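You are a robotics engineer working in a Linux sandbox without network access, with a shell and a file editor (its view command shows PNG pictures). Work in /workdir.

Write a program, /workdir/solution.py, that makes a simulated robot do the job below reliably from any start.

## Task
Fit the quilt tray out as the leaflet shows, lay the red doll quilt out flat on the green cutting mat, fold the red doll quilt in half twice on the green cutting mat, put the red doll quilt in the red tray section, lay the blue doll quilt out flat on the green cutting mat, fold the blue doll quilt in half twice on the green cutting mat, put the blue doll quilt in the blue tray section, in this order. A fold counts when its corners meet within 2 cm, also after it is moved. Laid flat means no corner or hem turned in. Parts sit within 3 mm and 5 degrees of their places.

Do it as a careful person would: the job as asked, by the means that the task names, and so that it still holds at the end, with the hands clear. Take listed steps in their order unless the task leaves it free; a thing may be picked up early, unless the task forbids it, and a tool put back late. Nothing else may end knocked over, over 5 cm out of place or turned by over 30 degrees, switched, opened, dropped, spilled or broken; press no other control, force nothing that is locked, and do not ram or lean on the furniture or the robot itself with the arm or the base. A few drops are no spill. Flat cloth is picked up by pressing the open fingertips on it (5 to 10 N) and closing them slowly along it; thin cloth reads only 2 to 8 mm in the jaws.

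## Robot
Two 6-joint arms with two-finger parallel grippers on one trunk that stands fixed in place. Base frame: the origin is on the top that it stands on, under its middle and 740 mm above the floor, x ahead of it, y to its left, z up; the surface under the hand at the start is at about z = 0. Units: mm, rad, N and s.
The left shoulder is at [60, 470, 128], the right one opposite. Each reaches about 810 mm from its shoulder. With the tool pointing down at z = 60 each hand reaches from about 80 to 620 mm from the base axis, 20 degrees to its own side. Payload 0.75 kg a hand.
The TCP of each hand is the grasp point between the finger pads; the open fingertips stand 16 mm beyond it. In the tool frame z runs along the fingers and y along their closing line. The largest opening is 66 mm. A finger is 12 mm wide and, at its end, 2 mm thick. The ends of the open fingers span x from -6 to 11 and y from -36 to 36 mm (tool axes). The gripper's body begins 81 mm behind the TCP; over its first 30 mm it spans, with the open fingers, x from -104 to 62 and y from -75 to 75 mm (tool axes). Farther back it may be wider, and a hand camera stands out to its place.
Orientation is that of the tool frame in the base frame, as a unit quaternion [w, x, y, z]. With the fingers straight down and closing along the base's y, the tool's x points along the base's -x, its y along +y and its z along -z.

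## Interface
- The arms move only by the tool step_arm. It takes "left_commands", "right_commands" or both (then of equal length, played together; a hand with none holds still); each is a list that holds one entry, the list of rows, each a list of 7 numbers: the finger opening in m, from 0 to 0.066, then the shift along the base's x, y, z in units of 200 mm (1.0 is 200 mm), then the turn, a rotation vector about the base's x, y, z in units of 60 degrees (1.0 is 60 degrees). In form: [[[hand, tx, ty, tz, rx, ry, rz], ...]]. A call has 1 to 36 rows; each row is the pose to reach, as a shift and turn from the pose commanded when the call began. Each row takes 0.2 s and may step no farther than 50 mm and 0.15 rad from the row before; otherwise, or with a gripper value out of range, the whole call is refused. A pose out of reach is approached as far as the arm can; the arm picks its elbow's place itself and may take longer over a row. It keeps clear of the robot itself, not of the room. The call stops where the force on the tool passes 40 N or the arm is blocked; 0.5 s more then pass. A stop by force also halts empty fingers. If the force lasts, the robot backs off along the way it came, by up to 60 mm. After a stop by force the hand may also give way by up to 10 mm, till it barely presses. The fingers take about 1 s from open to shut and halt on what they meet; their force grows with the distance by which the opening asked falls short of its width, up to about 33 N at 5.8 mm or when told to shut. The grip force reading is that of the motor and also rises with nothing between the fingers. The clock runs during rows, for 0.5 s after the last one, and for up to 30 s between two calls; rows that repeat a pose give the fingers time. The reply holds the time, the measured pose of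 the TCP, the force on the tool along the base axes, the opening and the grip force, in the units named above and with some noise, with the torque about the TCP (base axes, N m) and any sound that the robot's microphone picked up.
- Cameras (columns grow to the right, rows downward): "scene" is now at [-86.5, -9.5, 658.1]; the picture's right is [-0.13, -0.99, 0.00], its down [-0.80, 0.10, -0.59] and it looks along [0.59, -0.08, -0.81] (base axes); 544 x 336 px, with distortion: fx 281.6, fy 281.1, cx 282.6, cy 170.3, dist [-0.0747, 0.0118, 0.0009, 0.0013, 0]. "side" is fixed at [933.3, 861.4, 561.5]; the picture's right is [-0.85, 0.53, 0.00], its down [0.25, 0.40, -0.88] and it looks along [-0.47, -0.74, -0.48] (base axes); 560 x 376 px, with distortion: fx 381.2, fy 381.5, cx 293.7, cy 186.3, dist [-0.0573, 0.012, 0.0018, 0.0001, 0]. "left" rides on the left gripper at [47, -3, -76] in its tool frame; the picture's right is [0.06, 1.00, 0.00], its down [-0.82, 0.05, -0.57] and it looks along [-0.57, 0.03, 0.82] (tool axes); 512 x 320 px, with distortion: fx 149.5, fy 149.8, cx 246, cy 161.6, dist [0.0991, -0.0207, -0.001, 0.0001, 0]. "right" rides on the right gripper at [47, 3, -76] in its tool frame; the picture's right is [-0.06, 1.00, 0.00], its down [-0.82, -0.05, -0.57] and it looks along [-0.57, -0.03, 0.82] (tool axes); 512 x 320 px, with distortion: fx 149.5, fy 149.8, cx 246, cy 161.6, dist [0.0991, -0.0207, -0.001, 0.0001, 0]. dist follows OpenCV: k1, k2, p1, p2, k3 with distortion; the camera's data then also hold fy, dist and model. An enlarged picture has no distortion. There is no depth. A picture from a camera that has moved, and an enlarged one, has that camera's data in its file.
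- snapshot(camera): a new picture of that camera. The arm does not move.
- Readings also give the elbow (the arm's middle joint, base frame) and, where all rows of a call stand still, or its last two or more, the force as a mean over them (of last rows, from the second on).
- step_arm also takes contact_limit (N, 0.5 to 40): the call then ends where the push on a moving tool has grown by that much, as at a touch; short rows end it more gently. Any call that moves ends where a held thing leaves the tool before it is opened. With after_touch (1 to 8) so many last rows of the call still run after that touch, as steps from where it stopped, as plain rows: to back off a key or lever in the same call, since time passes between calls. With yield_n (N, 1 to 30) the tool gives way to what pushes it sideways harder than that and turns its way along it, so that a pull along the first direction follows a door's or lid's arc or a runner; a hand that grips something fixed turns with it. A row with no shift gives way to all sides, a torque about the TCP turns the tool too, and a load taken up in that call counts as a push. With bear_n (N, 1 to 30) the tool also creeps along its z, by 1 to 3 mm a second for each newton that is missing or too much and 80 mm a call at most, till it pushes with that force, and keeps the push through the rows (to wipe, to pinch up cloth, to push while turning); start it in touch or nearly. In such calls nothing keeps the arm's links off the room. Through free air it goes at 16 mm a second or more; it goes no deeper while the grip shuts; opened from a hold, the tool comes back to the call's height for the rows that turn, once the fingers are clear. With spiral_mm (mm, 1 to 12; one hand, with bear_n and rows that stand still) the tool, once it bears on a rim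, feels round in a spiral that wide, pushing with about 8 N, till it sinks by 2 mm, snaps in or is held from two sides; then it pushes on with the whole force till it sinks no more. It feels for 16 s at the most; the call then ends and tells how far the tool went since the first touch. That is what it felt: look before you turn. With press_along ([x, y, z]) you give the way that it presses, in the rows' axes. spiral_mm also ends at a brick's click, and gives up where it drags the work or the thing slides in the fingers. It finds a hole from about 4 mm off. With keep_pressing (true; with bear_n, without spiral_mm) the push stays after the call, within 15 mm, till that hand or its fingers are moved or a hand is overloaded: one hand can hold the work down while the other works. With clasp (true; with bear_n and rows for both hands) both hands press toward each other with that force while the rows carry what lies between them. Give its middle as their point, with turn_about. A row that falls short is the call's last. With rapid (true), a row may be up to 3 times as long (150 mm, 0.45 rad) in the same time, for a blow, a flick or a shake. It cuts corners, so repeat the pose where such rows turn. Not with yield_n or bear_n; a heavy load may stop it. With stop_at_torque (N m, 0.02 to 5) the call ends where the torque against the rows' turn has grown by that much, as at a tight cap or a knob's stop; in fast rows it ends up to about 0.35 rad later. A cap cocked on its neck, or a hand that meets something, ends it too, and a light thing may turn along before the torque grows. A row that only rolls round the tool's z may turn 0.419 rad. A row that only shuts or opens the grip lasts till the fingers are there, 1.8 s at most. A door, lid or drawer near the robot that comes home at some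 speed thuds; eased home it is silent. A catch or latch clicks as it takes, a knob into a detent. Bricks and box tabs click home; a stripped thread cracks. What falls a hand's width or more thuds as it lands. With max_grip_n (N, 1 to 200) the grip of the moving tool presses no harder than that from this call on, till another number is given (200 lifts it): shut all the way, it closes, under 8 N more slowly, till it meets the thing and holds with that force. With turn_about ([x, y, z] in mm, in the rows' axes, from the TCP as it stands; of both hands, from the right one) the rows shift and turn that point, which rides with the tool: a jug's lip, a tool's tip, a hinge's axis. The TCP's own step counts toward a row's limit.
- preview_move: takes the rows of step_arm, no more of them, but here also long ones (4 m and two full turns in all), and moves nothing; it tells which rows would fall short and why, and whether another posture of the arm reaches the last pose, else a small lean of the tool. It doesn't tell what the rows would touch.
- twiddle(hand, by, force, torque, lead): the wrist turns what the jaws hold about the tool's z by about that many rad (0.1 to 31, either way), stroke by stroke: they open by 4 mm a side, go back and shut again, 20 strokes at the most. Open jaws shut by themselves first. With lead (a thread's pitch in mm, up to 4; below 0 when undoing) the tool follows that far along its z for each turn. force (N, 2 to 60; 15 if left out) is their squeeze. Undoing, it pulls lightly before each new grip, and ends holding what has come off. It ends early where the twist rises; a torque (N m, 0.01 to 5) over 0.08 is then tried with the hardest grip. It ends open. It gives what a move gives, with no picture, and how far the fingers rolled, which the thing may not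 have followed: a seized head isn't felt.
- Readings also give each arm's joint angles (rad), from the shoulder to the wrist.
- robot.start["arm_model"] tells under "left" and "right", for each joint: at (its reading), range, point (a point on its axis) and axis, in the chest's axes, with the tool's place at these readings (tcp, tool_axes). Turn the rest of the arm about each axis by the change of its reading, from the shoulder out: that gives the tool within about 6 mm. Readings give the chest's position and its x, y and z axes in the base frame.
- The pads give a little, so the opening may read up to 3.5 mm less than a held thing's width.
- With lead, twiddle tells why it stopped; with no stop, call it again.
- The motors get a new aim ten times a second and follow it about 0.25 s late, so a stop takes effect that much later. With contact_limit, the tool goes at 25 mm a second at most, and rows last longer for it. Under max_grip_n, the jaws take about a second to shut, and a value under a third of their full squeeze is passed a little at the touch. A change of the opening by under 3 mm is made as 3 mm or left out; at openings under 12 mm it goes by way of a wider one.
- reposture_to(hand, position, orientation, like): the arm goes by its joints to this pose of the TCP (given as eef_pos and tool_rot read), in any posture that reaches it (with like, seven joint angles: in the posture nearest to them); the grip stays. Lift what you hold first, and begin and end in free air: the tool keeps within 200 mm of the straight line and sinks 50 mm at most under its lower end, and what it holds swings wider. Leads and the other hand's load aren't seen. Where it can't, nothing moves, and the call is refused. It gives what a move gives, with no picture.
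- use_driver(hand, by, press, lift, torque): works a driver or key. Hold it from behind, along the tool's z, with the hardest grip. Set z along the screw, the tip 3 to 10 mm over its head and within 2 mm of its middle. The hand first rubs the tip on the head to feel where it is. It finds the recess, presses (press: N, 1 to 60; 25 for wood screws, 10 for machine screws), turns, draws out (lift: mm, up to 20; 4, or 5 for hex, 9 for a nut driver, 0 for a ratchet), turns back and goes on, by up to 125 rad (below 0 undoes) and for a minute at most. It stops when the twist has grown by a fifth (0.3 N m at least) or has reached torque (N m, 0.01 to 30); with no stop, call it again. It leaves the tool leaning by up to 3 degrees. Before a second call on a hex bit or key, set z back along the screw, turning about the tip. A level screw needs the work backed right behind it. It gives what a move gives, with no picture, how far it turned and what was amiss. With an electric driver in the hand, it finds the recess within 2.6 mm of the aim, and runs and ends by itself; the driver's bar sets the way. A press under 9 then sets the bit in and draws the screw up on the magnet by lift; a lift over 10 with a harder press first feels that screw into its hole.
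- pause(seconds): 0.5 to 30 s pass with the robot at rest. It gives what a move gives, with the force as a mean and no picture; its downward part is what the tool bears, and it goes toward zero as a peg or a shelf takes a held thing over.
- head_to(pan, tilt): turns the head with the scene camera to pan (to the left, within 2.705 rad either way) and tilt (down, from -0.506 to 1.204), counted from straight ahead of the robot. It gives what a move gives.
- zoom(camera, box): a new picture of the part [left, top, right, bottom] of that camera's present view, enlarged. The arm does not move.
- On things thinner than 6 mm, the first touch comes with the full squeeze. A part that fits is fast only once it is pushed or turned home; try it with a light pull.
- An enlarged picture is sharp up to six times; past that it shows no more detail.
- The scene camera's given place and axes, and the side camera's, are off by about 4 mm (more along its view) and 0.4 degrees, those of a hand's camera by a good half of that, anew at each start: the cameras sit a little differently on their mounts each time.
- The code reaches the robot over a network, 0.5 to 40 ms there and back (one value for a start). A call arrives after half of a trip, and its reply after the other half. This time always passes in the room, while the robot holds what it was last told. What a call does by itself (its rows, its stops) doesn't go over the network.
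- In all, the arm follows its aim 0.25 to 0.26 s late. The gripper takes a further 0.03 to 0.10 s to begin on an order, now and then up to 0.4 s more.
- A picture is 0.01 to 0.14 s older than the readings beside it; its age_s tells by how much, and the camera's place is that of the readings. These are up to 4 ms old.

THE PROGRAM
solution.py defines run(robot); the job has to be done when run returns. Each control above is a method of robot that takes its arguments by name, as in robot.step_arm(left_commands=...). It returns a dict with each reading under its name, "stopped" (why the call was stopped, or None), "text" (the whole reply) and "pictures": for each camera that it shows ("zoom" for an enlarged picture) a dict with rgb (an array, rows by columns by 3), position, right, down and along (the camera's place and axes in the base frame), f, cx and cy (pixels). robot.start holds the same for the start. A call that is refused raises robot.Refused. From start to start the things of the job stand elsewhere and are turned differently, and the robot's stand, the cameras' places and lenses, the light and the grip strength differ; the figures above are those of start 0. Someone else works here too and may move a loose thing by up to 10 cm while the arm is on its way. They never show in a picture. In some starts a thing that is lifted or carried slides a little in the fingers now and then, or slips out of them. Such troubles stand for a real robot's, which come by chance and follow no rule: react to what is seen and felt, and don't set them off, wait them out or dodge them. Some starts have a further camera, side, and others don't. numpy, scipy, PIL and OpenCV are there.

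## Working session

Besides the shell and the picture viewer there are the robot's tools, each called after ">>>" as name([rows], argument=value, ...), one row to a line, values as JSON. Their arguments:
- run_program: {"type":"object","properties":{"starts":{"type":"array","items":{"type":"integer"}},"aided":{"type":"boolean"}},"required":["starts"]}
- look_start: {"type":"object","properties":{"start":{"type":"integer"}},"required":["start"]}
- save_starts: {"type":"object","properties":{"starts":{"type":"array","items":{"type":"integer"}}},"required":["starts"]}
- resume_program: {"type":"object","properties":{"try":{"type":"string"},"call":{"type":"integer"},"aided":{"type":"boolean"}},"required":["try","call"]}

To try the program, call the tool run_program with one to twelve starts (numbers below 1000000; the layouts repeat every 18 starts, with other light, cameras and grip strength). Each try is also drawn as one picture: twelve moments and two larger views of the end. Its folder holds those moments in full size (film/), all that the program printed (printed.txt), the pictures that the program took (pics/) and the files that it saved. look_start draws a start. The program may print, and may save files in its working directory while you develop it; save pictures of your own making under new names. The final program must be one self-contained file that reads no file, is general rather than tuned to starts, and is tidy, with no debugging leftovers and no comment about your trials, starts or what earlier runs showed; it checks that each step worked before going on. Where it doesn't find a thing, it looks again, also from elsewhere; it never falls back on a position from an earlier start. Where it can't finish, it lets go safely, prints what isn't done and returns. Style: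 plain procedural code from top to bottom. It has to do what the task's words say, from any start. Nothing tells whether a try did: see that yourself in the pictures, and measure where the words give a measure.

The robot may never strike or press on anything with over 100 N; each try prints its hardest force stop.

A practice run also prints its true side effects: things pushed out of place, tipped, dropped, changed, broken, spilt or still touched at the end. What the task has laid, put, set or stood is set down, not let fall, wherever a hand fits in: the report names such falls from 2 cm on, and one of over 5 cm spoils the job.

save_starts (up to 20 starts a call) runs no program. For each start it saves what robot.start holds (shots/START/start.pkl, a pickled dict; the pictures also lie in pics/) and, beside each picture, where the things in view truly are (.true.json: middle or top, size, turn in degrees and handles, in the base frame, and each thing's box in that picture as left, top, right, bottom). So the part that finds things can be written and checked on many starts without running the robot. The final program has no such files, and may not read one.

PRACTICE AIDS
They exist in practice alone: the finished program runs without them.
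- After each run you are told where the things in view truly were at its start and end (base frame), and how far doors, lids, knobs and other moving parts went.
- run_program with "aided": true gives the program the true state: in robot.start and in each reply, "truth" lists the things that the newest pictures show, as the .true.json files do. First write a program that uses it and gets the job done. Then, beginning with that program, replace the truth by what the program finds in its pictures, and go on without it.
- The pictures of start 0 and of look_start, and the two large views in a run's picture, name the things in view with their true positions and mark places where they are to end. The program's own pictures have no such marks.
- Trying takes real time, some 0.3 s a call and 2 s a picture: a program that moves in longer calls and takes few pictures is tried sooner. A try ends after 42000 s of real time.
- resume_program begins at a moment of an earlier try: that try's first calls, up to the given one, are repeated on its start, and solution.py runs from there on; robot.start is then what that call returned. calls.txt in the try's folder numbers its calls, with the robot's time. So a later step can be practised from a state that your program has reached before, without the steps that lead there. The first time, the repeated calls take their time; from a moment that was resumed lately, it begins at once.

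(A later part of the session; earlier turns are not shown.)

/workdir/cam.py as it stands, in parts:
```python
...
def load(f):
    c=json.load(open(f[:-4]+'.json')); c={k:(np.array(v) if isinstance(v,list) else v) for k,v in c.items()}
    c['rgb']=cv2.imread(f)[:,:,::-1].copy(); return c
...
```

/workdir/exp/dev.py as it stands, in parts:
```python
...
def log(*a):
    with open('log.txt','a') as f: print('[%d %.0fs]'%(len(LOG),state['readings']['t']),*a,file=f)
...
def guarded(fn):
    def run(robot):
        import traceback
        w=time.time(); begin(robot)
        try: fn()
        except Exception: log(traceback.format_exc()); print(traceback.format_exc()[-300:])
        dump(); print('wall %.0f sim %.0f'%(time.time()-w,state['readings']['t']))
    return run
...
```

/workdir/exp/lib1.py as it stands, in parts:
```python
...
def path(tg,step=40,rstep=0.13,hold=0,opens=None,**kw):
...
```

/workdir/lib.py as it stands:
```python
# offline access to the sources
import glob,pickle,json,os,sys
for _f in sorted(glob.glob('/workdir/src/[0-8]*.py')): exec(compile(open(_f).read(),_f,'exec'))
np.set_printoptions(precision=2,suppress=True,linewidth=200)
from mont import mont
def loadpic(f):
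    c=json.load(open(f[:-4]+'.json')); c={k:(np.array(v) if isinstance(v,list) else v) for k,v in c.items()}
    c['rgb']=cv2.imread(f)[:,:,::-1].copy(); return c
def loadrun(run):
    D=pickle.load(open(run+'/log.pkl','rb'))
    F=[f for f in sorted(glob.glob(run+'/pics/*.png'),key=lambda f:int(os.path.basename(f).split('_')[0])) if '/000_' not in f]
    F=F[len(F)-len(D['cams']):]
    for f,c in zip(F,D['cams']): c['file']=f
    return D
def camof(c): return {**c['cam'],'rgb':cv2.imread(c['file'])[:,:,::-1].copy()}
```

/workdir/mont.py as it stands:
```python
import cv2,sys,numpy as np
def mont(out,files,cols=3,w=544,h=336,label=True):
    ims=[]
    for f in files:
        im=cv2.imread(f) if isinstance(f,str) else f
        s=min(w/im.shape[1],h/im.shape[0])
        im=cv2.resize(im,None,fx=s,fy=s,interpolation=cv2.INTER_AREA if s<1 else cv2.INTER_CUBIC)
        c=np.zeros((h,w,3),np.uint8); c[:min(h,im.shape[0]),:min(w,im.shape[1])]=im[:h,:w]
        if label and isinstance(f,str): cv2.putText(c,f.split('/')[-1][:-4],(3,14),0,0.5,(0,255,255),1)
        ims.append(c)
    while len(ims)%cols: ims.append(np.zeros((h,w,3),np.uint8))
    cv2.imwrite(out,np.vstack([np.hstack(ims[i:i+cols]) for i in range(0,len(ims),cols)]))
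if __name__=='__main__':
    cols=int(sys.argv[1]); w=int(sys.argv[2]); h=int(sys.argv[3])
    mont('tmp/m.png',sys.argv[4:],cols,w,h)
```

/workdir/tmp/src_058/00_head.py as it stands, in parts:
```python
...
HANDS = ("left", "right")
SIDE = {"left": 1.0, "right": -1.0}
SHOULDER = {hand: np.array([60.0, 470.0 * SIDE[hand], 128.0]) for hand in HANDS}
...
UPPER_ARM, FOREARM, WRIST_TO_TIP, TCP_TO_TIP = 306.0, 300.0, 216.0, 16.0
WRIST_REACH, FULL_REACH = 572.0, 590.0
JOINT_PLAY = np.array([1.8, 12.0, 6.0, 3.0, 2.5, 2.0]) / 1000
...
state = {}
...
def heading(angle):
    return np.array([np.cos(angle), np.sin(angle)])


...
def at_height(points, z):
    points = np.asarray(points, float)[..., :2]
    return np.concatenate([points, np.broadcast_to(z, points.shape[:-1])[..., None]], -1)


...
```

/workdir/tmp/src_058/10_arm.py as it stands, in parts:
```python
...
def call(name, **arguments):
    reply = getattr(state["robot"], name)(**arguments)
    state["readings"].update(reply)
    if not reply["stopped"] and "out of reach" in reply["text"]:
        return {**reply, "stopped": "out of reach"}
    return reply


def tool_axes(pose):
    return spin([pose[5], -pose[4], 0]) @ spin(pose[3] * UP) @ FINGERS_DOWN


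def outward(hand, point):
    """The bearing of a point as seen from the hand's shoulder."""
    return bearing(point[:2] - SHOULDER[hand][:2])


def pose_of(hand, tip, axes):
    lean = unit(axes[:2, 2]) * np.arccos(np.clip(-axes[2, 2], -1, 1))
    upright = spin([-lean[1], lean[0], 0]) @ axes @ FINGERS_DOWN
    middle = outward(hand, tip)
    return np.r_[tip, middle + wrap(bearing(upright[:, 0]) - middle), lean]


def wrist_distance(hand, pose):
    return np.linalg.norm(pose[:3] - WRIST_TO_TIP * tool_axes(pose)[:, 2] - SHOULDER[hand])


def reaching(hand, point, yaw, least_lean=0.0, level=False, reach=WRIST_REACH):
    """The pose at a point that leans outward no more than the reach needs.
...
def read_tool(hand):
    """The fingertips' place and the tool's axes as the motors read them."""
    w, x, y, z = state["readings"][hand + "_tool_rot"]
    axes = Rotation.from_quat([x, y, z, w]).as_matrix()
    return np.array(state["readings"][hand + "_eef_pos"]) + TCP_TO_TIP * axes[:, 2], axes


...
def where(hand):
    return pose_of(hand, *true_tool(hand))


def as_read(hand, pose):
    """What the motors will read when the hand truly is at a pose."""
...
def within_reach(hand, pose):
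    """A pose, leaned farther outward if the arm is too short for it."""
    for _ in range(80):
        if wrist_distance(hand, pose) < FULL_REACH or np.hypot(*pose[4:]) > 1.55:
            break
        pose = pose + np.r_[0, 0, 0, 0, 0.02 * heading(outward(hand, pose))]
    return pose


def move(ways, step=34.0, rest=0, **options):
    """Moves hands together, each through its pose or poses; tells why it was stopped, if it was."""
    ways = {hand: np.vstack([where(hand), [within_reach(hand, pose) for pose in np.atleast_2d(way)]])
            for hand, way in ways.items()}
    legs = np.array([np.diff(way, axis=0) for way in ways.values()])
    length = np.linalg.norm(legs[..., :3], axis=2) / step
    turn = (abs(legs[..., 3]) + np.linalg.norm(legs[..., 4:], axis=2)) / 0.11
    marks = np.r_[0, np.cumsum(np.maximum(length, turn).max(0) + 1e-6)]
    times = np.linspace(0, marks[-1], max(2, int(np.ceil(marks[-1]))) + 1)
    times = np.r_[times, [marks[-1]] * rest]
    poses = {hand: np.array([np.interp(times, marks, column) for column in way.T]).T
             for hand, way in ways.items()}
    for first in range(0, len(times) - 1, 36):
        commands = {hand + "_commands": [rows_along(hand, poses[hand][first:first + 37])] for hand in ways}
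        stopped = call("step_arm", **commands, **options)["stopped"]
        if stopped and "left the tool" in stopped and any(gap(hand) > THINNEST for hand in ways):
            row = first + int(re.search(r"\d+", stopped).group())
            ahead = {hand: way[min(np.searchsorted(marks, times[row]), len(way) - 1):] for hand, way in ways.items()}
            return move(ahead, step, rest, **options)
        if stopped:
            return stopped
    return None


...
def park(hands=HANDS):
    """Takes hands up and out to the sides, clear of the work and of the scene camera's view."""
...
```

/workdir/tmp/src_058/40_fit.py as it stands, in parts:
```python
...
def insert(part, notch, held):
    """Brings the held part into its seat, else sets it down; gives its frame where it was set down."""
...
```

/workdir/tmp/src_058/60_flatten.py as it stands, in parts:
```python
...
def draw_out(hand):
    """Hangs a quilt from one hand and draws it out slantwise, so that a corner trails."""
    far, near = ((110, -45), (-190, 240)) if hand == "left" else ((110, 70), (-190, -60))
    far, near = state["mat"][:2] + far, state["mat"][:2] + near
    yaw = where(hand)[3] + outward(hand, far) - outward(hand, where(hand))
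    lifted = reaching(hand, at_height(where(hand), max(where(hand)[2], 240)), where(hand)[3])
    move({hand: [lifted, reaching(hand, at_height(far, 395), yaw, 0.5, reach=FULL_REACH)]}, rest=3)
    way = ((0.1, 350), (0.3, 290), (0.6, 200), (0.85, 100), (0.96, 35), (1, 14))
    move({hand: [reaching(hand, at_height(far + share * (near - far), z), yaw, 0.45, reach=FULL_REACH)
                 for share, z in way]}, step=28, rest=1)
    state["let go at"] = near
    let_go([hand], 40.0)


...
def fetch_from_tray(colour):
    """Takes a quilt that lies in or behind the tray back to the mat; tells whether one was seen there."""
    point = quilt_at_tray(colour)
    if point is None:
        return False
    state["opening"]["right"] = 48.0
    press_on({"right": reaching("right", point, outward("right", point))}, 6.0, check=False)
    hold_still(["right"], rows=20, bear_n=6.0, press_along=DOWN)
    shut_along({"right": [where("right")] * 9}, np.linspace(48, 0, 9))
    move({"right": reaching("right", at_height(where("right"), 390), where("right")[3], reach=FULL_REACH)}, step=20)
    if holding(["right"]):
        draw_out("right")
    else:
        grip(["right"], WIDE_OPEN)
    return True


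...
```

```bash
cd /workdir && python3 - <<'E'
import lib, numpy as np
D=lib.loadrun('runs/058_start50')
L=D['log']
for i,e in enumerate(L):
    j=e['r'].get('right_joint angles')
    if j is not None and j[3]<0.3 and e['name']=='step_arm':
        print(i,e['r']['t'],np.round(j,2),np.round(e['r']['right_eef_pos']),e['r']['stopped'])
        if i>0 and len(L)>i+400: pass
E
```

```text
214 387.2 [ 0.81  0.66  0.    0.26 -0.13  1.55 -0.87] [489. -60. 356.] None
312 576.2 [ 0.84  0.74  0.    0.05 -0.32  1.74 -0.93] [486. -90. 365.] None
313 577.2 [ 0.84  0.73  0.    0.1  -0.33  1.72 -0.92] [488. -89. 356.] out of reach
314 578.1 [ 0.84  0.73  0.    0.12 -0.32  1.72 -0.92] [490. -88. 348.] out of reach
315 578.9 [ 0.82  0.74  0.    0.13 -0.32  1.69 -0.92] [499. -88. 343.] out of reach
316 579.6 [ 0.81  0.76  0.    0.12 -0.3   1.68 -0.93] [507. -88. 335.] out of reach
317 581.2 [ 0.81  0.78  0.    0.13 -0.3   1.7  -0.93] [507. -87. 318.] stopped in row 1 (right hand): the force on the tool passed its limit at 40 N (the readings are from after the stop); the commanded pose is now the measured one
318 582.6 [ 0.83  0.74  0.    0.11 -0.32  1.73 -0.93] [492. -92. 349.] out of reach
319 583.6 [ 0.83  0.74  0.    0.1  -0.31  1.73 -0.93] [492. -91. 349.] out of reach
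322 585.2 [ 0.83  0.72  0.    0.12 -0.3   1.71 -0.92] [491. -89. 353.] out of reach
324 586.4 [ 0.83  0.73  0.    0.1  -0.3   1.72 -0.92] [490. -89. 353.] out of reach
325 588.2 [ 0.83  0.73  0.    0.13 -0.3   1.73 -0.92] [489. -90. 346.] stopped in row 7 (right hand): the force on the tool passed its limit at 40 N (the readings are from after the stop); the commanded pose is now the measured one
326 589.4 [ 0.81  0.74  0.    0.12 -0.29  1.74 -0.93] [494. -93. 340.] out of reach
327 590.5 [ 0.81  0.74  0.    0.12 -0.29  1.74 -0.93] [493. -92. 339.] None
328 591.4 [ 0.81  0.74  0.    0.1  -0.29  1.71 -0.94] [496. -90. 349.] out of reach
329 593.5 [ 0.81  0.74  0.    0.13 -0.29  1.72 -0.94] [496. -91. 343.] stopped in row 1 (right hand): the force on the tool passed its limit at 40 N (the readings are from after the stop); the commanded pose is now the measured one
330 594.4 [ 0.82  0.74  0.    0.12 -0.29  1.73 -0.94] [493. -90. 343.] out of reach
331 595.2 [ 0.82  0.73  0.    0.13 -0.28  1.72 -0.94] [492. -88. 343.] out of reach
332 596.1 [ 0.82  0.73  0.    0.13 -0.27  1.71 -0.94] [493. -87. 344.] out of reach
335 597.8 [ 0.81  0.74  0.    0.11 -0.26  1.72 -0.94] [492. -87. 344.] out of reach
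337 599.1 [ 0.8   0.74  0.    0.12 -0.24  1.71 -0.93] [494. -87. 344.] out of reach
338 600.2 [ 0.8   0.74  0.    0.13 -0.24  1.73 -0.93] [493. -88. 333.] stopped in row 3 (right hand): the force on the tool passed its limit at 40 N (the readings are from after the stop); the commanded pose is now the measured one
339 601.5 [ 0.82  0.75  0.    0.13 -0.26  1.75 -0.93] [485. -84. 331.] out of reach
340 602.5 [ 0.82  0.75  0.    0.13 -0.26  1.77 -0.93] [484. -86. 323.] stopped in row 1 (right hand): the force on the tool passed its limit at 40 N (the readings are from after the stop); the commanded pose is now the measured one
341 603.6 [ 0.82  0.74  0.    0.12 -0.26  1.71 -0.93] [490. -80. 340.] out of reach
342 606.6 [ 0.82  0.74  0.    0.1  -0.26  1.72 -0.94] [488. -82. 345.] None
343 607.5 [ 0.83  0.72  0.    0.12 -0.26  1.71 -0.94] [485. -82. 352.] out of reach
344 608.5 [ 0.83  0.73  0.    0.13 -0.25  1.72 -0.94] [484. -82. 346.] stopped in row 2 (right hand): the force on the tool passed its limit at 40 N (the readings are from after the stop); the commanded pose is now the measured one
345 609.5 [ 0.82  0.74  0.    0.12 -0.24  1.74 -0.94] [484. -81. 339.] out of reach
348 611.1 [ 0.82  0.74  0.    0.12 -0.24  1.73 -0.94] [485. -80. 339.] out of reach
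350 612.4 [ 0.82  0.74  0.    0.13 -0.23  1.74 -0.93] [484. -80. 334.] stopped in row 2 (right hand): the force on the tool passed its limit at 40 N (the readings are from after the stop); the commanded pose is now the measured one
351 614.3 [ 0.82  0.74  0.    0.16 -0.24  1.72 -0.93] [487. -78. 330.] out of reach
352 615.2 [ 0.82  0.74  0.    0.17 -0.22  1.71 -0.94] [488. -77. 323.] out of reach
353 616.4 [ 0.82  0.73  0.    0.19 -0.22  1.7  -0.93] [488. -78. 326.] None
354 617.7 [ 0.82  0.71  0.    0.09 -0.24  1.63 -0.95] [492. -78. 380.] None
355 620.0 [ 0.82  0.7   0.    0.09 -0.24  1.63 -0.95] [491. -78. 381.] None
356 621.6 [ 0.84  0.61  0.    0.07 -0.24  1.69 -0.95] [459. -97. 434.] None
357 627.9 [ 0.04  0.63  0.    0.1  -0.34  2.2  -0.27] [ 521. -506.  371.] stopped in row 26 (right hand): the arm was blocked; the commanded pose is now the measured one
358 628.6 [ 0.04  0.63  0.    0.1  -0.34  2.2  -0.27] [ 521. -506.  371.] out of reach
361 630.3 [ 0.04  0.63  0.    0.08 -0.34  2.21 -0.28] [ 519. -506.  374.] out of reach
363 631.4 [ 0.04  0.63  0.    0.08 -0.34  2.21 -0.28] [ 519. -506.  374.] out of reach
364 632.1 [ 0.04  0.63  0.    0.08 -0.34  2.21 -0.28] [ 519. -505.  374.] out of reach
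365 633.0 [ 0.04  0.61  0.    0.17 -0.33  2.17 -0.26] [ 524. -506.  367.] out of reach
366 634.1 [ 0.04  0.6   0.    0.18 -0.32  2.16 -0.26] [ 524. -506.  366.] None
367 635.5 [ 0.04  0.54  0.    0.04 -0.34  2.06 -0.27] [ 520. -509.  436.] None
368 637.6 [ 0.04  0.54  0.    0.05 -0.34  2.05 -0.27] [ 520. -509.  436.] None
369 639.1 [ 0.09  0.43  0.    0.04 -0.37  2.01 -0.26] [ 492. -496.  492.] None
370 643.0 [-0.07  0.66  0.    0.08 -0.16  2.2  -0.22] [ 529. -530.  353.] stopped in row 14 (right hand): the arm was blocked; the commanded pose is now the measured one
371 643.7 [-0.07  0.66  0.    0.07 -0.16  2.21 -0.22] [ 528. -529.  355.] out of reach
374 645.4 [-0.07  0.67  0.    0.07 -0.16  2.21 -0.22] [ 528. -529.  355.] out of reach
376 646.4 [-0.07  0.67  0.    0.07 -0.16  2.21 -0.22] [ 528. -529.  355.] out of reach
377 647.1 [-0.07  0.66  0.    0.08 -0.16  2.2  -0.22] [ 528. -530.  355.] out of reach
378 648.3 [-0.07  0.64  0.    0.18 -0.16  2.15 -0.21] [ 535. -532.  345.] out of reach
379 649.4 [-0.07  0.63  0.    0.19 -0.16  2.14 -0.21] [ 534. -532.  345.] None
380 650.7 [-0.07  0.57  0.    0.04 -0.17  2.06 -0.22] [ 529. -532.  418.] None
381 652.8 [-0.07  0.57  0.    0.04 -0.17  2.06 -0.22] [ 529. -532.  419.] None
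382 654.4 [-0.05  0.46  0.    0.03 -0.18  2.01 -0.22] [ 502. -524.  476.] None
383 658.0 [-0.08  0.68  0.    0.07 -0.13  2.21 -0.22] [ 533. -530.  345.] stopped in row 13 (right hand): the arm was blocked; the commanded pose is now the measured one
384 658.7 [-0.08  0.69  0.    0.07 -0.13  2.21 -0.22] [ 532. -530.  345.] out of reach
387 660.4 [-0.08  0.68  0.    0.11 -0.13  2.19 -0.22] [ 535. -531.  341.] out of reach
389 661.5 [-0.08  0.68  0.    0.1  -0.13  2.19 -0.22] [ 534. -531.  341.] out of reach
390 662.2 [-0.08  0.68  0.    0.1  -0.13  2.19 -0.22] [ 534. -531.  341.] out of reach
391 663.6 [-0.09  0.65  0.    0.14 -0.13  2.17 -0.21] [ 533. -531.  349.] out of reach
392 664.7 [-0.09  0.65  0.    0.14 -0.13  2.17 -0.21] [ 535. -532.  344.] None
393 666.0 [-0.08  0.58  0.    0.04 -0.14  2.07 -0.22] [ 533. -533.  408.] None
394 668.2 [-0.08  0.58  0.    0.04 -0.14  2.07 -0.22] [ 533. -533.  409.] None
395 669.7 [-0.07  0.48  0.    0.03 -0.15  2.02 -0.22] [ 506. -526.  468.] None
396 673.3 [-0.09  0.68  0.    0.07 -0.14  2.21 -0.23] [ 530. -534.  349.] stopped in row 13 (right hand): the arm was blocked; the commanded pose is now the measured one
397 674.1 [-0.09  0.68  0.    0.07 -0.14  2.21 -0.23] [ 530. -534.  348.] out of reach
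400 675.7 [-0.09  0.68  0.    0.07 -0.14  2.21 -0.23] [ 530. -534.  348.] out of reach
402 676.8 [-0.09  0.68  0.    0.07 -0.14  2.21 -0.23] [ 530. -534.  348.] out of reach
403 677.5 [-0.09  0.67  0.    0.1  -0.14  2.19 -0.23] [ 533. -534.  344.] out of reach
404 678.8 [-0.09  0.67  0.    0.1  -0.14  2.19 -0.23] [ 533. -534.  344.] out of reach
405 679.9 [-0.09  0.68  0.    0.07 -0.14  2.21 -0.23] [ 531. -534.  349.] None
406 681.0 [-0.09  0.64  0.    0.06 -0.14  2.13 -0.23] [ 536. -536.  373.] out of reach
407 683.1 [-0.09  0.62  0.    0.06 -0.14  2.13 -0.23] [ 533. -535.  382.] None
408 684.2 [-0.09  0.62  0.    0.05 -0.14  2.12 -0.23] [ 533. -535.  384.] out of reach
409 684.9 [-0.09  0.61  0.    0.07 -0.14  2.1  -0.23] [ 533. -535.  390.] out of reach
410 685.6 [-0.09  0.61  0.    0.05 -0.14  2.11 -0.23] [ 532. -534.  391.] out of reach
413 687.3 [-0.09  0.61  0.    0.05 -0.14  2.11 -0.23] [ 532. -534.  391.] out of reach
415 688.4 [-0.08  0.61  0.    0.05 -0.14  2.12 -0.23] [ 532. -532.  391.] out of reach
416 689.9 [-0.08  0.61  0.    0.05 -0.14  2.12 -0.23] [ 532. -532.  391.] out of reach
417 691.1 [-0.08  0.56  0.    0.17 -0.14  2.04 -0.23] [ 538. -535.  388.] out of reach
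418 692.0 [-0.08  0.56  0.    0.17 -0.14  2.04 -0.23] [ 538. -535.  388.] None
419 693.3 [-0.08  0.52  0.    0.04 -0.14  1.93 -0.23] [ 534. -535.  459.] None
420 695.4 [-0.08  0.51  0.    0.04 -0.14  1.93 -0.23] [ 534. -535.  460.] None
421 696.9 [-0.07  0.41  0.    0.02 -0.15  1.92 -0.24] [ 497. -529.  510.] None
422 700.8 [-0.07  0.68  0.    0.07 -0.17  2.21 -0.22] [ 532. -528.  346.] stopped in row 14 (right hand): the arm was blocked; the commanded pose is now the measured one
423 701.5 [-0.07  0.68  0.    0.07 -0.17  2.21 -0.23] [ 532. -528.  346.] out of reach
426 703.1 [-0.07  0.68  0.    0.07 -0.17  2.21 -0.23] [ 532. -528.  346.] out of reach
428 704.3 [-0.07  0.68  0.    0.07 -0.17  2.21 -0.23] [ 532. -528.  346.] out of reach
429 705.0 [-0.07  0.68  0.    0.08 -0.17  2.21 -0.22] [ 532. -528.  346.] out of reach
430 706.2 [-0.07  0.68  0.    0.08 -0.17  2.21 -0.22] [ 532. -528.  346.] out of reach
431 707.3 [-0.07  0.68  0.    0.07 -0.17  2.21 -0.23] [ 532. -528.  346.] None
432 708.1 [-0.07  0.67  0.    0.08 -0.17  2.18 -0.22] [ 534. -529.  353.] out of reach
433 710.3 [-0.07  0.67  0.    0.08 -0.17  2.18 -0.22] [ 534. -528.  354.] None
434 711.0 [-0.07  0.66  0.    0.07 -0.17  2.19 -0.22] [ 531. -528.  360.] out of reach
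435 711.7 [-0.07  0.66  0.    0.06 -0.17  2.2  -0.23] [ 530. -528.  360.] out of reach
436 712.5 [-0.07  0.66  0.    0.06 -0.16  2.2  -0.22] [ 530. -527.  360.] out of reach
439 714.1 [-0.07  0.66  0.    0.06 -0.16  2.2  -0.22] [ 530. -527.  360.] out of reach
441 715.2 [-0.06  0.66  0.    0.06 -0.15  2.2  -0.22] [ 530. -524.  360.] out of reach
442 717.1 [-0.06  0.66  0.    0.06 -0.15  2.2  -0.22] [ 529. -523.  360.] None
443 718.3 [-0.06  0.66  0.    0.07 -0.15  2.19 -0.22] [ 530. -523.  360.] out of reach
444 719.4 [-0.06  0.66  0.    0.06 -0.16  2.2  -0.22] [ 530. -523.  361.] None
445 720.3 [-0.06  0.61  0.    0.06 -0.16  2.13 -0.22] [ 529. -523.  390.] out of reach
446 722.6 [-0.06  0.6   0.    0.09 -0.16  2.12 -0.22] [ 532. -524.  384.] None
447 723.6 [-0.06  0.57  0.    0.08 -0.16  2.1  -0.22] [ 528. -523.  402.] out of reach
448 724.4 [-0.06  0.58  0.    0.06 -0.15  2.1  -0.22] [ 527. -522.  406.] out of reach
449 725.1 [-0.06  0.58  0.    0.06 -0.15  2.1  -0.22] [ 526. -522.  406.] out of reach
452 726.3 [-0.06  0.58  0.    0.06 -0.15  2.1  -0.22] [ 527. -522.  406.] out of reach
454 727.3 [-0.05  0.58  0.    0.06 -0.15  2.1  -0.22] [ 528. -521.  405.] out of reach
455 728.2 [-0.05  0.58  0.    0.05 -0.15  2.11 -0.22] [ 526. -521.  406.] out of reach
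456 729.6 [-0.05  0.53  0.    0.18 -0.15  2.02 -0.21] [ 534. -522.  403.] out of reach
457 730.5 [-0.05  0.53  0.    0.19 -0.15  2.02 -0.22] [ 535. -523.  400.] None
458 731.8 [-0.05  0.5   0.    0.04 -0.15  1.91 -0.22] [ 532. -523.  471.] None
459 734.3 [-0.05  0.49  0.    0.04 -0.15  1.91 -0.22] [ 532. -522.  472.] None
460 736.0 [-0.03  0.39  0.    0.02 -0.17  1.9  -0.22] [ 492. -516.  525.] None
461 739.9 [-0.08  0.69  0.    0.11 -0.14  2.19 -0.22] [ 537. -533.  334.] stopped in row 14 (right hand): the arm was blocked; the commanded pose is now the measured one
462 740.6 [-0.08  0.69  0.    0.11 -0.14  2.19 -0.22] [ 537. -533.  334.] out of reach
465 742.2 [-0.08  0.7   0.    0.07 -0.14  2.21 -0.22] [ 534. -532.  340.] out of reach
467 743.4 [-0.08  0.7   0.    0.07 -0.14  2.21 -0.22] [ 534. -532.  340.] out of reach
468 744.1 [-0.08  0.7   0.    0.07 -0.14  2.21 -0.22] [ 535. -532.  340.] out of reach
469 745.2 [-0.09  0.65  0.    0.17 -0.14  2.16 -0.21] [ 538. -535.  337.] out of reach
470 746.5 [-0.09  0.67  0.    0.18 -0.14  2.15 -0.21] [ 540. -536.  330.] None
471 747.8 [-0.09  0.6   0.    0.04 -0.15  2.07 -0.22] [ 536. -537.  400.] None
472 750.0 [-0.09  0.6   0.    0.04 -0.15  2.07 -0.22] [ 536. -537.  401.] None
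473 751.5 [-0.07  0.49  0.    0.03 -0.16  2.02 -0.22] [ 512. -530.  459.] None
474 755.1 [-0.08  0.65  0.    0.08 -0.15  2.2  -0.22] [ 526. -531.  360.] stopped in row 13 (right hand): the arm was blocked; the commanded pose is now the measured one
475 755.9 [-0.08  0.65  0.    0.08 -0.15  2.2  -0.22] [ 526. -531.  359.] out of reach
478 757.5 [-0.08  0.65  0.    0.07 -0.15  2.21 -0.22] [ 526. -531.  360.] out of reach
480 758.6 [-0.08  0.65  0.    0.07 -0.15  2.21 -0.22] [ 526. -531.  360.] out of reach
481 759.3 [-0.08  0.65  0.    0.07 -0.15  2.21 -0.22] [ 526. -531.  360.] out of reach
482 760.5 [-0.08  0.65  0.    0.09 -0.15  2.2  -0.22] [ 527. -531.  358.] out of reach
483 761.6 [-0.08  0.65  0.    0.1  -0.15  2.19 -0.22] [ 528. -531.  356.] None
484 762.4 [-0.08  0.66  0.    0.06 -0.15  2.19 -0.22] [ 529. -531.  361.] out of reach
485 764.5 [-0.08  0.66  0.    0.06 -0.15  2.2  -0.22] [ 527. -531.  361.] None
486 765.2 [-0.08  0.64  0.    0.07 -0.15  2.19 -0.22] [ 526. -531.  368.] out of reach
487 765.9 [-0.08  0.63  0.    0.09 -0.15  2.18 -0.22] [ 526. -531.  370.] out of reach
488 766.7 [-0.08  0.63  0.    0.06 -0.14  2.19 -0.22] [ 524. -530.  374.] out of reach
491 768.3 [-0.08  0.63  0.    0.06 -0.14  2.19 -0.22] [ 524. -529.  374.] out of reach
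493 769.3 [-0.08  0.63  0.    0.06 -0.14  2.2  -0.22] [ 522. -529.  374.] out of reach
494 770.8 [-0.08  0.63  0.    0.06 -0.14  2.2  -0.22] [ 522. -527.  374.] out of reach
495 771.6 [-0.08  0.63  0.    0.06 -0.13  2.19 -0.22] [ 523. -526.  374.] out of reach
496 772.7 [-0.08  0.63  0.    0.06 -0.13  2.19 -0.22] [ 523. -526.  374.] None
497 773.5 [-0.07  0.63  0.    0.06 -0.13  2.19 -0.22] [ 523. -526.  376.] out of reach
498 775.7 [-0.08  0.63  0.    0.06 -0.13  2.2  -0.22] [ 522. -526.  376.] None
499 776.5 [-0.07  0.63  0.    0.06 -0.13  2.19 -0.22] [ 522. -526.  375.] out of reach
500 777.2 [-0.07  0.63  0.    0.06 -0.13  2.19 -0.22] [ 522. -526.  375.] out of reach
501 777.9 [-0.07  0.62  0.    0.07 -0.13  2.19 -0.22] [ 523. -526.  376.] out of reach
504 779.6 [-0.07  0.63  0.    0.06 -0.13  2.19 -0.22] [ 522. -526.  376.] out of reach
506 780.6 [-0.07  0.63  0.    0.06 -0.13  2.2  -0.22] [ 522. -524.  376.] out of reach
507 781.9 [-0.07  0.63  0.    0.05 -0.13  2.2  -0.22] [ 522. -524.  376.] out of reach
508 783.1 [-0.07  0.63  0.    0.06 -0.13  2.2  -0.22] [ 522. -524.  376.] out of reach
509 784.2 [-0.07  0.63  0.    0.06 -0.13  2.2  -0.22] [ 522. -523.  376.] None
510 785.2 [-0.07  0.61  0.    0.06 -0.13  2.15 -0.22] [ 527. -524.  386.] out of reach
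511 787.3 [-0.07  0.61  0.    0.05 -0.13  2.15 -0.22] [ 527. -524.  387.] None
512 788.5 [-0.07  0.57  0.    0.06 -0.13  2.13 -0.22] [ 521. -523.  405.] out of reach
513 789.5 [-0.07  0.58  0.    0.05 -0.13  2.13 -0.22] [ 521. -523.  406.] out of reach
514 790.3 [-0.07  0.57  0.    0.07 -0.12  2.12 -0.22] [ 523. -522.  404.] out of reach
517 792.0 [-0.07  0.58  0.    0.05 -0.12  2.13 -0.22] [ 522. -522.  406.] out of reach
519 793.1 [-0.06  0.58  0.    0.05 -0.12  2.13 -0.22] [ 522. -517.  406.] out of reach
520 795.0 [-0.06  0.57  0.    0.05 -0.12  2.13 -0.22] [ 522. -517.  406.] None
521 795.9 [-0.06  0.56  0.    0.07 -0.11  2.12 -0.22] [ 520. -516.  409.] out of reach
522 797.0 [-0.06  0.56  0.    0.07 -0.11  2.12 -0.22] [ 519. -516.  409.] None
523 798.0 [-0.06  0.54  0.    0.04 -0.12  2.09 -0.22] [ 519. -516.  426.] out of reach
524 800.6 [-0.06  0.53  0.    0.05 -0.12  2.08 -0.22] [ 517. -516.  432.] None
525 801.6 [-0.06  0.53  0.    0.05 -0.12  2.08 -0.22] [ 517. -516.  433.] out of reach
526 802.4 [-0.06  0.52  0.    0.06 -0.12  2.07 -0.22] [ 518. -516.  432.] out of reach
527 803.1 [-0.06  0.51  0.    0.04 -0.12  2.07 -0.22] [ 513. -516.  442.] out of reach
530 804.8 [-0.06  0.5   0.    0.1  -0.12  2.05 -0.22] [ 518. -516.  435.] out of reach
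532 805.9 [-0.05  0.51  0.    0.05 -0.12  2.07 -0.22] [ 512. -514.  443.] out of reach
533 806.8 [-0.05  0.51  0.    0.05 -0.12  2.07 -0.22] [ 514. -514.  440.] out of reach
534 808.1 [-0.05  0.47  0.    0.19 -0.11  1.99 -0.22] [ 525. -515.  429.] out of reach
535 809.0 [-0.05  0.47  0.    0.19 -0.11  1.99 -0.21] [ 525. -515.  429.] None
536 810.3 [-0.05  0.44  0.    0.03 -0.12  1.87 -0.22] [ 520. -515.  502.] None
537 812.5 [-0.05  0.44  0.    0.03 -0.12  1.87 -0.22] [ 520. -516.  502.] None
538 814.0 [-0.04  0.34  0.    0.02 -0.13  1.87 -0.23] [ 476. -511.  550.] out of reach
539 817.9 [-0.08  0.71  0.    0.07 -0.16  2.21 -0.24] [ 538. -534.  331.] stopped in row 14 (right hand): the arm was blocked; the commanded pose is now the measured one
```

```bash
cd /workdir && cat lib.py | head -80; cat mock.py
```

```text
# offline access to the sources
import glob,pickle,json,os,sys
for _f in sorted(glob.glob('/workdir/src/[0-8]*.py')): exec(compile(open(_f).read(),_f,'exec'))
np.set_printoptions(precision=2,suppress=True,linewidth=200)
from mont import mont
def loadpic(f):
    c=json.load(open(f[:-4]+'.json')); c={k:(np.array(v) if isinstance(v,list) else v) for k,v in c.items()}
    c['rgb']=cv2.imread(f)[:,:,::-1].copy(); return c
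def loadrun(run):
    D=pickle.load(open(run+'/log.pkl','rb'))
    F=[f for f in sorted(glob.glob(run+'/pics/*.png'),key=lambda f:int(os.path.basename(f).split('_')[0])) if '/000_' not in f]
    F=F[len(F)-len(D['cams']):]
    for f,c in zip(F,D['cams']): c['file']=f
    return D
def camof(c): return {**c['cam'],'rgb':cv2.imread(c['file'])[:,:,::-1].copy()}
# mock.py: ideal robot for dry runs of motion code. usage: from mock import *; then call src functions
from lib import *
import lib
class Mock:
    class Refused(Exception): pass
    def __init__(s):
        s.r={'t':0.}; s.trace=[]
        for h in HANDS: s.set(h,PARK[h][:3]-TCP_TO_TIP*FINGERS_DOWN[:,2],FINGERS_DOWN); s.r[h+'_finger_gap']=66.
    def set(s,h,p,R):
        x,y,z,w=Rotation.from_matrix(R).as_quat(); s.r[h+'_eef_pos']=list(p); s.r[h+'_tool_rot']=[w,x,y,z]
    def step_arm(s,**kw):
        for h in HANDS:
            rows=kw.get(h+'_commands')
            if not rows: continue
            rows=np.array(rows[0]); assert 1<=len(rows)<=36
            d=np.diff(np.vstack([np.zeros(6),rows[:,1:]]),axis=0); assert np.linalg.norm(d[:,:3],axis=1).max()*200<=50,'step'; assert np.linalg.norm(d[:,3:],axis=1).max()*np.pi/3<=0.16,'turn'; assert 0<=rows[:,0].min() and rows[:,0].max()<=0.066
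            w,x,y,z=s.r[h+'_tool_rot']; R=Rotation.from_quat([x,y,z,w]).as_matrix(); p=np.array(s.r[h+'_eef_pos'])
            for row in rows: s.trace.append((h,p+row[1:4]*200,spin(row[4:]*np.pi/3)@R))
            s.set(h,*s.trace[-1][1:]); s.r[h+'_finger_gap']=max(rows[-1,0]*1000,6); n=len(rows)
        s.r['t']+=n*0.2+0.5
        return {**s.r,'stopped':None,'text':''}
def setup(my=0.):
    lib.JOINT_PLAY[:]=0; m=Mock(); state.clear()
    state.update(robot=m,readings=dict(m.r),opening={h:66. for h in HANDS},slack={h:np.zeros(6) for h in HANDS},offsets={h:np.zeros(18) for h in HANDS},fingers={h:np.zeros(3) for h in HANDS},mat=np.array([380.,my,0]))
    lib.quilt_has_moved=lambda:False
    return m
```

```bash
cd /workdir && cat > tmp/an_elbow.py <<'E'
import sys; sys.path.insert(0,'/workdir')
import lib, glob, numpy as np
from lib import *
for run in sorted(glob.glob('runs/05[5-8]_start*')):
    try: D=pickle.load(open(run+'/log.pkl','rb'))
    except Exception: continue
    st=D['state']; state.clear(); state.update(st)
    out=[]
    for h in HANDS:
        L=[e['r'] for e in D['log'] if e['name']=='step_arm' and h+'_joint angles' in e['r']]
        if not L: continue
        r=min(L,key=lambda r:r[h+'_joint angles'][3]); state['readings']=r
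        tip,ax=read_tool(h); dr=np.linalg.norm(tip-216*ax[:,2]-SHOULDER[h]); w=where(h)
        out.append('%s j3 %.2f read %.0f true %.0f z %.0f'%(h[0],r[h+'_joint angles'][3],dr,wrist_distance(h,w),w[2]))
    if out and min(float(o.split()[2]) for o in out)<0.55: print(run[5:],*out,sep=' | ')
E
python3 tmp/an_elbow.py
```

```text
055_start33 | l j3 0.46 read 600 true 598 z 405 | r j3 0.43 read 602 true 598 z 338
055_start34 | l j3 0.57 read 595 true 597 z 337 | r j3 0.42 read 602 true 595 z 326
055_start35 | l j3 0.59 read 594 true 596 z 325 | r j3 0.24 read 606 true 596 z 337
055_start36 | l j3 0.52 read 598 true 596 z 399 | r j3 0.45 read 601 true 601 z 339
055_start38 | l j3 0.34 read 604 true 597 z 401 | r j3 0.58 read 595 true 597 z 335
055_start39 | l j3 0.41 read 602 true 597 z 394 | r j3 0.52 read 598 true 597 z 339
055_start40 | l j3 0.61 read 593 true 597 z 392 | r j3 0.53 read 597 true 598 z 329
055_start41 | l j3 0.51 read 598 true 599 z 398 | r j3 0.56 read 596 true 598 z 336
055_start43 | l j3 0.64 read 591 true 596 z 391 | r j3 0.44 read 601 true 603 z 326
055_start44 | l j3 0.48 read 600 true 598 z 335 | r j3 0.45 read 601 true 598 z 327
056_start47 | l j3 0.41 read 602 true 598 z 397 | r j3 0.52 read 597 true 596 z 333
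056_start49 | l j3 0.41 read 602 true 599 z 407 | r j3 0.23 read 605 true 592 z 388
056_start50 | l j3 0.39 read 603 true 598 z 326 | r j3 0.23 read 606 true 599 z 351
056_start53 | l j3 0.52 read 598 true 596 z 397 | r j3 0.23 read 606 true 596 z 332
056_start54 | l j3 0.60 read 593 true 595 z 389 | r j3 0.42 read 602 true 603 z 347
056_start55 | l j3 0.53 read 597 true 595 z 333 | r j3 0.46 read 601 true 599 z 333
056_start56 | l j3 0.56 read 595 true 596 z 397 | r j3 0.48 read 599 true 596 z 335
056_start58 | l j3 0.53 read 597 true 596 z 391 | r j3 0.63 read 591 true 594 z 335
058_start47 | l j3 0.58 read 594 true 592 z 321 | r j3 0.52 read 598 true 597 z 334
058_start49 | l j3 0.57 read 595 true 593 z 392 | r j3 0.23 read 606 true 594 z 340
058_start50 | l j3 0.38 read 603 true 598 z 392 | r j3 0.02 read 603 true 600 z 547
058_start52 | l j3 0.55 read 596 true 599 z 337 | r j3 0.23 read 606 true 594 z 388
058_start53 | l j3 0.52 read 598 true 598 z 336 | r j3 0.25 read 606 true 596 z 336
058_start54 | l j3 0.57 read 595 true 598 z 332 | r j3 0.53 read 597 true 599 z 340
058_start55 | l j3 0.55 read 596 true 593 z 396 | r j3 0.44 read 601 true 598 z 337
058_start56 | l j3 0.53 read 598 true 598 z 336 | r j3 0.45 read 601 true 597 z 336
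058_start57 | l j3 0.59 read 594 true 597 z 396 | r j3 0.46 read 601 true 597 z 340
058_start58 | l j3 0.43 read 602 true 600 z 401 | r j3 0.56 read 596 true 598 z 340
```

```bash
cd /workdir && cat > tmp/an_elbow2.py <<'E'
import sys; sys.path.insert(0,'/workdir')
import lib, glob, numpy as np
from lib import *
res=[]
for run in sorted(glob.glob('runs/05[5-8]_start*')):
    try: D=pickle.load(open(run+'/log.pkl','rb'))
    except Exception: continue
    st=D['state']; state.clear(); state.update(st)
    ev=st.get('events',[]); t0=ev[0]['t'] if ev else 1e9
    o=[]
    for part in (0,1):
      for h in HANDS:
        best=(0,0,0)
        for e in D['log']:
            r=e['r']
            if e['name']!='step_arm' or (r['t']<t0)!=(part==0): continue
            state['readings']=r; tip,ax=read_tool(h)
            if part==1 and tip[2]>160: continue
            dr=np.linalg.norm(tip-216*ax[:,2]-SHOULDER[h])
            if dr>best[0]: best=(dr,tip[2],wrist_distance(h,where(h)))
        o.append('%.0f(z%.0f t%.0f)'%best)
    print(run[5:],*o)
E
python3 tmp/an_elbow2.py | awk 'NR%2==0' | head -30
```

```text
055_start34 595(z334 t597) 602(z324 t595) 0(z0 t0) 0(z0 t0)
055_start36 598(z403 t596) 601(z344 t601) 0(z0 t0) 0(z0 t0)
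055_start38 604(z396 t597) 595(z334 t597) 0(z0 t0) 0(z0 t0)
055_start40 593(z388 t597) 597(z333 t598) 0(z0 t0) 0(z0 t0)
055_start42 590(z394 t595) 594(z334 t595) 0(z0 t0) 0(z0 t0)
055_start44 600(z334 t598) 601(z325 t598) 0(z0 t0) 0(z0 t0)
056_start48 537(z109 t543) 565(z44 t578) 580(z85 t582) 580(z3 t589)
056_start50 532(z108 t527) 579(z49 t569) 590(z52 t586) 596(z1 t587)
056_start52 572(z109 t575) 563(z102 t553) 0(z0 t0) 0(z0 t0)
056_start54 542(z114 t547) 567(z48 t572) 582(z85 t587) 588(z70 t583)
056_start56 574(z105 t574) 555(z48 t551) 589(z68 t590) 571(z25 t565)
056_start58 579(z104 t577) 560(z46 t564) 588(z85 t586) 580(z71 t581)
057_start49 539(z113 t539) 576(z41 t560) 0(z0 t0) 0(z0 t0)
057_start52 572(z108 t575) 558(z42 t549) 0(z0 t0) 0(z0 t0)
057_start57 569(z112 t574) 562(z47 t560) 0(z0 t0) 0(z0 t0)
057_start60 571(z107 t569) 562(z49 t553) 0(z0 t0) 0(z0 t0)
057_start62 539(z110 t550) 582(z45 t589) 0(z0 t0) 0(z0 t0)
057_start64 537(z110 t536) 575(z50 t567) 0(z0 t0) 0(z0 t0)
058_start48 537(z109 t542) 565(z45 t578) 540(z31 t546) 579(z6 t588)
058_start50 534(z108 t529) 578(z47 t568) 593(z77 t588) 596(z13 t588)
058_start52 573(z110 t576) 558(z47 t549) 585(z32 t588) 602(z67 t589)
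058_start54 541(z114 t546) 566(z50 t571) 542(z28 t546) 587(z57 t585)
058_start56 575(z107 t576) 555(z48 t552) 586(z7 t586) 569(z25 t563)
058_start58 578(z103 t577) 559(z45 t563) 589(z69 t587) 589(z30 t591)
```

```bash
cd /workdir && python3 - <<'E'
import re
def sub(f,a,b):
    s=open(f).read(); assert s.count(a)==1,(f,a,s.count(a)); open(f,'w').write(s.replace(a,b))
sub('src/10_arm.py','return move(ahead, step, rest, **options)','return move(ahead, step=step, rest=rest, **options)')
sub('src/00_head.py','WRIST_REACH, FULL_REACH = 572.0, 590.0','WRIST_REACH, FULL_REACH, STRAIGHT_ELBOW = 572.0, 586.0, 0.2')
sub('src/10_arm.py','''        if wrist_distance(hand, pose) < FULL_REACH or np.hypot(*pose[4:]) > 1.55:
            break
        pose = pose + np.r_[0, 0, 0, 0, 0.02 * heading(outward(hand, pose))]
    return pose

''','''        if wrist_distance(hand, pose_of(hand, *as_read(hand, pose))) < FULL_REACH or np.hypot(*pose[4:]) > 1.55:
            break
        pose = pose + np.r_[0, 0, 0, 0, 0.02 * heading(outward(hand, pose))]
    return pose


def bend_elbow(hand):
    """Brings an elbow that has swung through its straight position back, which rows alone can't do."""
    joints, (x, y, z) = state["readings"][hand + "_joint angles"], state["readings"][hand + "_eef_pos"]
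    if joints[3] < STRAIGHT_ELBOW:
        call("reposture_to", hand=hand, position=[x - 80, y, max(z, 100)],
             orientation=state["readings"][hand + "_tool_rot"], like=[*joints[:3], 0.8, *joints[4:]])

''')
sub('src/10_arm.py','''tells why it was stopped, if it was."""
    ways = {hand: np.vstack''','''tells why it was stopped, if it was."""
    for hand in ways:
        bend_elbow(hand)
    ways = {hand: np.vstack''')
sub('src/60_flatten.py','''max(where(hand)[2], 240)), where(hand)[3])''','''max(where(hand)[2], 240)), where(hand)[3],
                      np.hypot(*where(hand)[4:]))''')
sub('src/60_flatten.py','''    move({"right": reaching("right", at_height(where("right"), 390), where("right")[3], reach=FULL_REACH)}, step=20)
''','''    lifted = [reaching("right", at_height(where("right"), z), where("right")[3], lean) for z, lean in ((200, 0), (390, 0.5))]
    move({"right": lifted}, step=20)
''')
E
cat > exp/k4.py <<'E'
def main():
    state['fingers']={h:np.zeros(3) for h in HANDS}
    def show(t):
        for h in HANDS: log(t,h,np.round(state['readings'][h+'_joint angles'],2).tolist(),state['readings'][h+'_eef_pos'])
    for hand,p in (('right',(505,-100,345)),('left',(505,120,345)),('right',(610,-150,20))):
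        pose=reaching(hand,np.array(p,float),SIDE[hand]*-1.57,0.3,reach=590); move({hand:pose},rest=2); show('at')
        ax=tool_axes(pose); j=state['readings'][hand+'_joint angles']
        far=reaching(hand,np.array(p,float),SIDE[hand]*-1.57,0.0,reach=603); ax=tool_axes(far); x,y,z,w=Rotation.from_matrix(ax).as_quat()
        try:
            r=call('reposture_to',hand=hand,position=(far[:3]-16*ax[:,2]).tolist(),orientation=[w,x,y,z],like=[j[0],j[1]+0.3,j[2],0.0,*j[4:]]); log(r['text'][:200])
        except state['robot'].Refused as e: log('refused',e)
        show('flipped')
        park([hand]); show('parked')
run=guarded(main)
E
./build.sh k4
```

```text
2131 solution.py
```

>>> run_program(starts=[50], aided=true)

```text
start 50: the program ran to its end; ended at 33 s after 9 calls; force stops 0; side effects: none; picture: runs/059_start50/film.png
truly, at the start (base frame, mm): oak quilt tray middle [379.0, -370.0, 25.0], turned -93.0 degrees; tray divider middle [290.0, -195.0, 36.0], turned 0.0 degrees; cedar block middle [420.0, -195.0, 24.0], turned 0.0 degrees; lavender block middle [480.0, -195.0, 24.0], turned 0.0 degrees; cedar block middle [540.0, -195.0, 24.0], turned 0.0 degrees; red doll quilt middle [298.0, 268.0, 20.0], its own corners [[296.0, 264.0, 3.0], [377.0, 326.0, 10.0], [418.0, 199.0, 22.0], [221.0, 178.0, 3.0]], 35% lying open; green cutting mat top [380.0, 0.0, 0.0], turned -90.0 degrees; red tray section top [275.0, -364.0, 6.0], turned -93.0 degrees; blue doll quilt middle [548.0, 261.0, 22.0], its own corners [[460.0, 265.0, 3.0], [576.0, 327.0, 3.0], [668.0, 245.0, 9.0], [546.0, 264.0, 74.0]], 28% lying open; blue tray section top [483.0, -375.0, 6.0], turned -93.0 degrees; fittings holder middle [375.0, -195.0, 10.0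], turned -90.0 degrees
truly, at the end (base frame, mm): oak quilt tray middle [379.0, -370.0, 25.0], turned -93.0 degrees; tray divider middle [290.0, -195.0, 36.0], turned 0.0 degrees; cedar block middle [420.0, -195.0, 24.0], turned 0.0 degrees; lavender block middle [480.0, -195.0, 24.0], turned 0.0 degrees; cedar block middle [572.0, -197.0, 20.0], turned -29.0 degrees; red doll quilt middle [298.0, 268.0, 20.0], its own corners [[296.0, 264.0, 3.0], [377.0, 326.0, 10.0], [418.0, 199.0, 22.0], [221.0, 178.0, 3.0]], 35% lying open; green cutting mat top [380.0, 0.0, 0.0], turned -90.0 degrees; red tray section top [275.0, -364.0, 6.0], turned -93.0 degrees; blue doll quilt middle [548.0, 261.0, 22.0], its own corners [[460.0, 265.0, 3.0], [576.0, 327.0, 3.0], [668.0, 245.0, 9.0], [546.0, 264.0, 74.0]], 28% lying open; blue tray section top [483.0, -375.0, 6.0], turned -93.0 degrees; fittings holder middle [375.0, -195.0, 10.0], turned -90.0 degrees
wall 103 sim 33
```

```bash
cd /workdir && cut -c1-220 runs/059_start50/log.txt
```

```text
[1 5s]   move right (505.0 -100.0 345.0 | 90.0 30.0 24.9) err (3.7 4.0 -10.1 | 0.0 -0.5 0.4) F [-9.3, -8.3, -9.0] gap 66.0 
[1 5s] at left [0.0, -0.07, 0.0, 1.73, -0.0, 1.49, 0.0] [395.2, 469.7, 203.3]
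[1 5s] at right [0.69, 0.42, 0.0, 0.73, 0.01, 1.32, -0.88] [501.1, -102.5, 347.4]
[2 6s] t: 6.1
left_eef_pos: [395.2, 469.7, 203.2]
left_tool_rot: [-0.007, -0.001, 1.0, 0.001]
left_wrist_force: [0.6, 0.5, 1.1]
left_torque: [0.05, 0.08, -0.02]
left_finger_gap: 66.0
left_gripper_force: 0.1

[2 6s] flipped left [0.0, -0.07, 0.0, 1.73, -0.0, 1.49, 0.0] [395.2, 469.7, 203.2]
[2 6s] flipped right [0.69, 0.52, 0.0, 0.51, 0.0, 1.51, -0.88] [499.3, -106.2, 349.4]
[3 11s]   move right (250.0 -490.0 200.0 | 0.0 0.0 0.0) err (-3.8 -1.2 10.7 | -0.1 0.6 -1.3) F [4.1, -0.7, 2.0] gap 66.0 
[3 11s] parked left [0.0, -0.07, 0.0, 1.73, -0.0, 1.49, 0.0] [395.2, 469.7, 203.1]
[3 11s] parked right [-0.09, -0.58, 0.0, 2.1, -0.02, 1.61, -0.09] [246.0, -490.8, 226.7]
[4 16s]   move left (505.0 120.0 345.0 | -90.0 28.8 -22.7) err (3.7 -1.9 -7.6 | -0.6 -0.4 -0.9) F [-9.9, 8.2, -9.0] gap 66.0 
[4 16s] at left [0.66, 0.39, 0.0, 0.74, 0.02, 1.36, -0.92] [501.3, 124.2, 350.2]
[4 16s] at right [-0.09, -0.58, 0.0, 2.1, -0.02, 1.61, -0.09] [244.6, -491.3, 226.2]
[5 17s] t: 17.3
left_eef_pos: [499.9, 125.5, 350.1]
left_tool_rot: [0.275, 0.679, 0.68, 0.032]
left_wrist_force: [-9.5, 7.5, -7.6]
left_torque: [-0.15, -0.05, -0.04]
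left_finger_gap: 66.0
left_gripper_force: 
[5 17s] flipped left [0.66, 0.51, 0.0, 0.51, 0.0, 1.57, -0.9] [499.9, 125.5, 350.1]
[5 17s] flipped right [-0.09, -0.58, 0.0, 2.1, -0.02, 1.61, -0.09] [244.5, -491.3, 226.2]
[6 22s]   move left (250.0 490.0 200.0 | 0.0 0.0 0.0) err (-5.3 2.2 11.6 | 0.3 0.9 1.1) F [4.4, 0.6, 2.2] gap 66.0 
[6 22s] parked left [-0.1, -0.59, 0.0, 2.1, -0.02, 1.61, -0.09] [244.4, 491.9, 227.6]
[6 22s] parked right [-0.09, -0.58, 0.0, 2.11, -0.02, 1.61, -0.09] [244.1, -491.4, 226.0]
[7 27s]   move right (610.0 -150.0 20.0 | 90.0 14.9 8.6) err (-1.9 -1.9 -9.2 | 0.1 -1.4 -0.5) F [-14.6, -7.0, 1.8] gap 66.0 
[7 27s] at left [-0.1, -0.59, 0.0, 2.11, -0.02, 1.61, -0.09] [243.5, 492.3, 227.0]
[7 27s] at right [0.52, 0.94, 0.0, 0.76, 0.0, 1.17, -1.05] [604.4, -154.1, 26.2]
[8 28s] t: 27.9
left_eef_pos: [243.4, 492.3, 226.9]
left_tool_rot: [0.006, -0.004, 1.0, 0.011]
left_wrist_force: [2.7, 0.1, 1.4]
left_torque: [-0.03, -0.1, -0.02]
left_finger_gap: 66.0
left_gripper_force: 0.0
[8 28s] flipped left [-0.1, -0.59, 0.0, 2.11, -0.02, 1.61, -0.09] [243.4, 492.3, 226.9]
[8 28s] flipped right [0.52, 1.11, 0.0, 0.4, 0.0, 1.44, -1.04] [606.5, -153.5, 29.1]
[9 33s]   move right (250.0 -490.0 200.0 | 0.0 0.0 0.0) err (0.5 2.3 11.0 | -0.1 0.5 -1.1) F [4.8, -0.1, 1.9] gap 66.0 
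[9 33s] parked left [-0.1, -0.59, 0.0, 2.11, -0.02, 1.61, -0.09] [243.0, 492.3, 226.7]
[9 33s] parked right [-0.07, -0.56, 0.0, 2.09, -0.02, 1.61, -0.07] [250.4, -487.4, 227.0]
```

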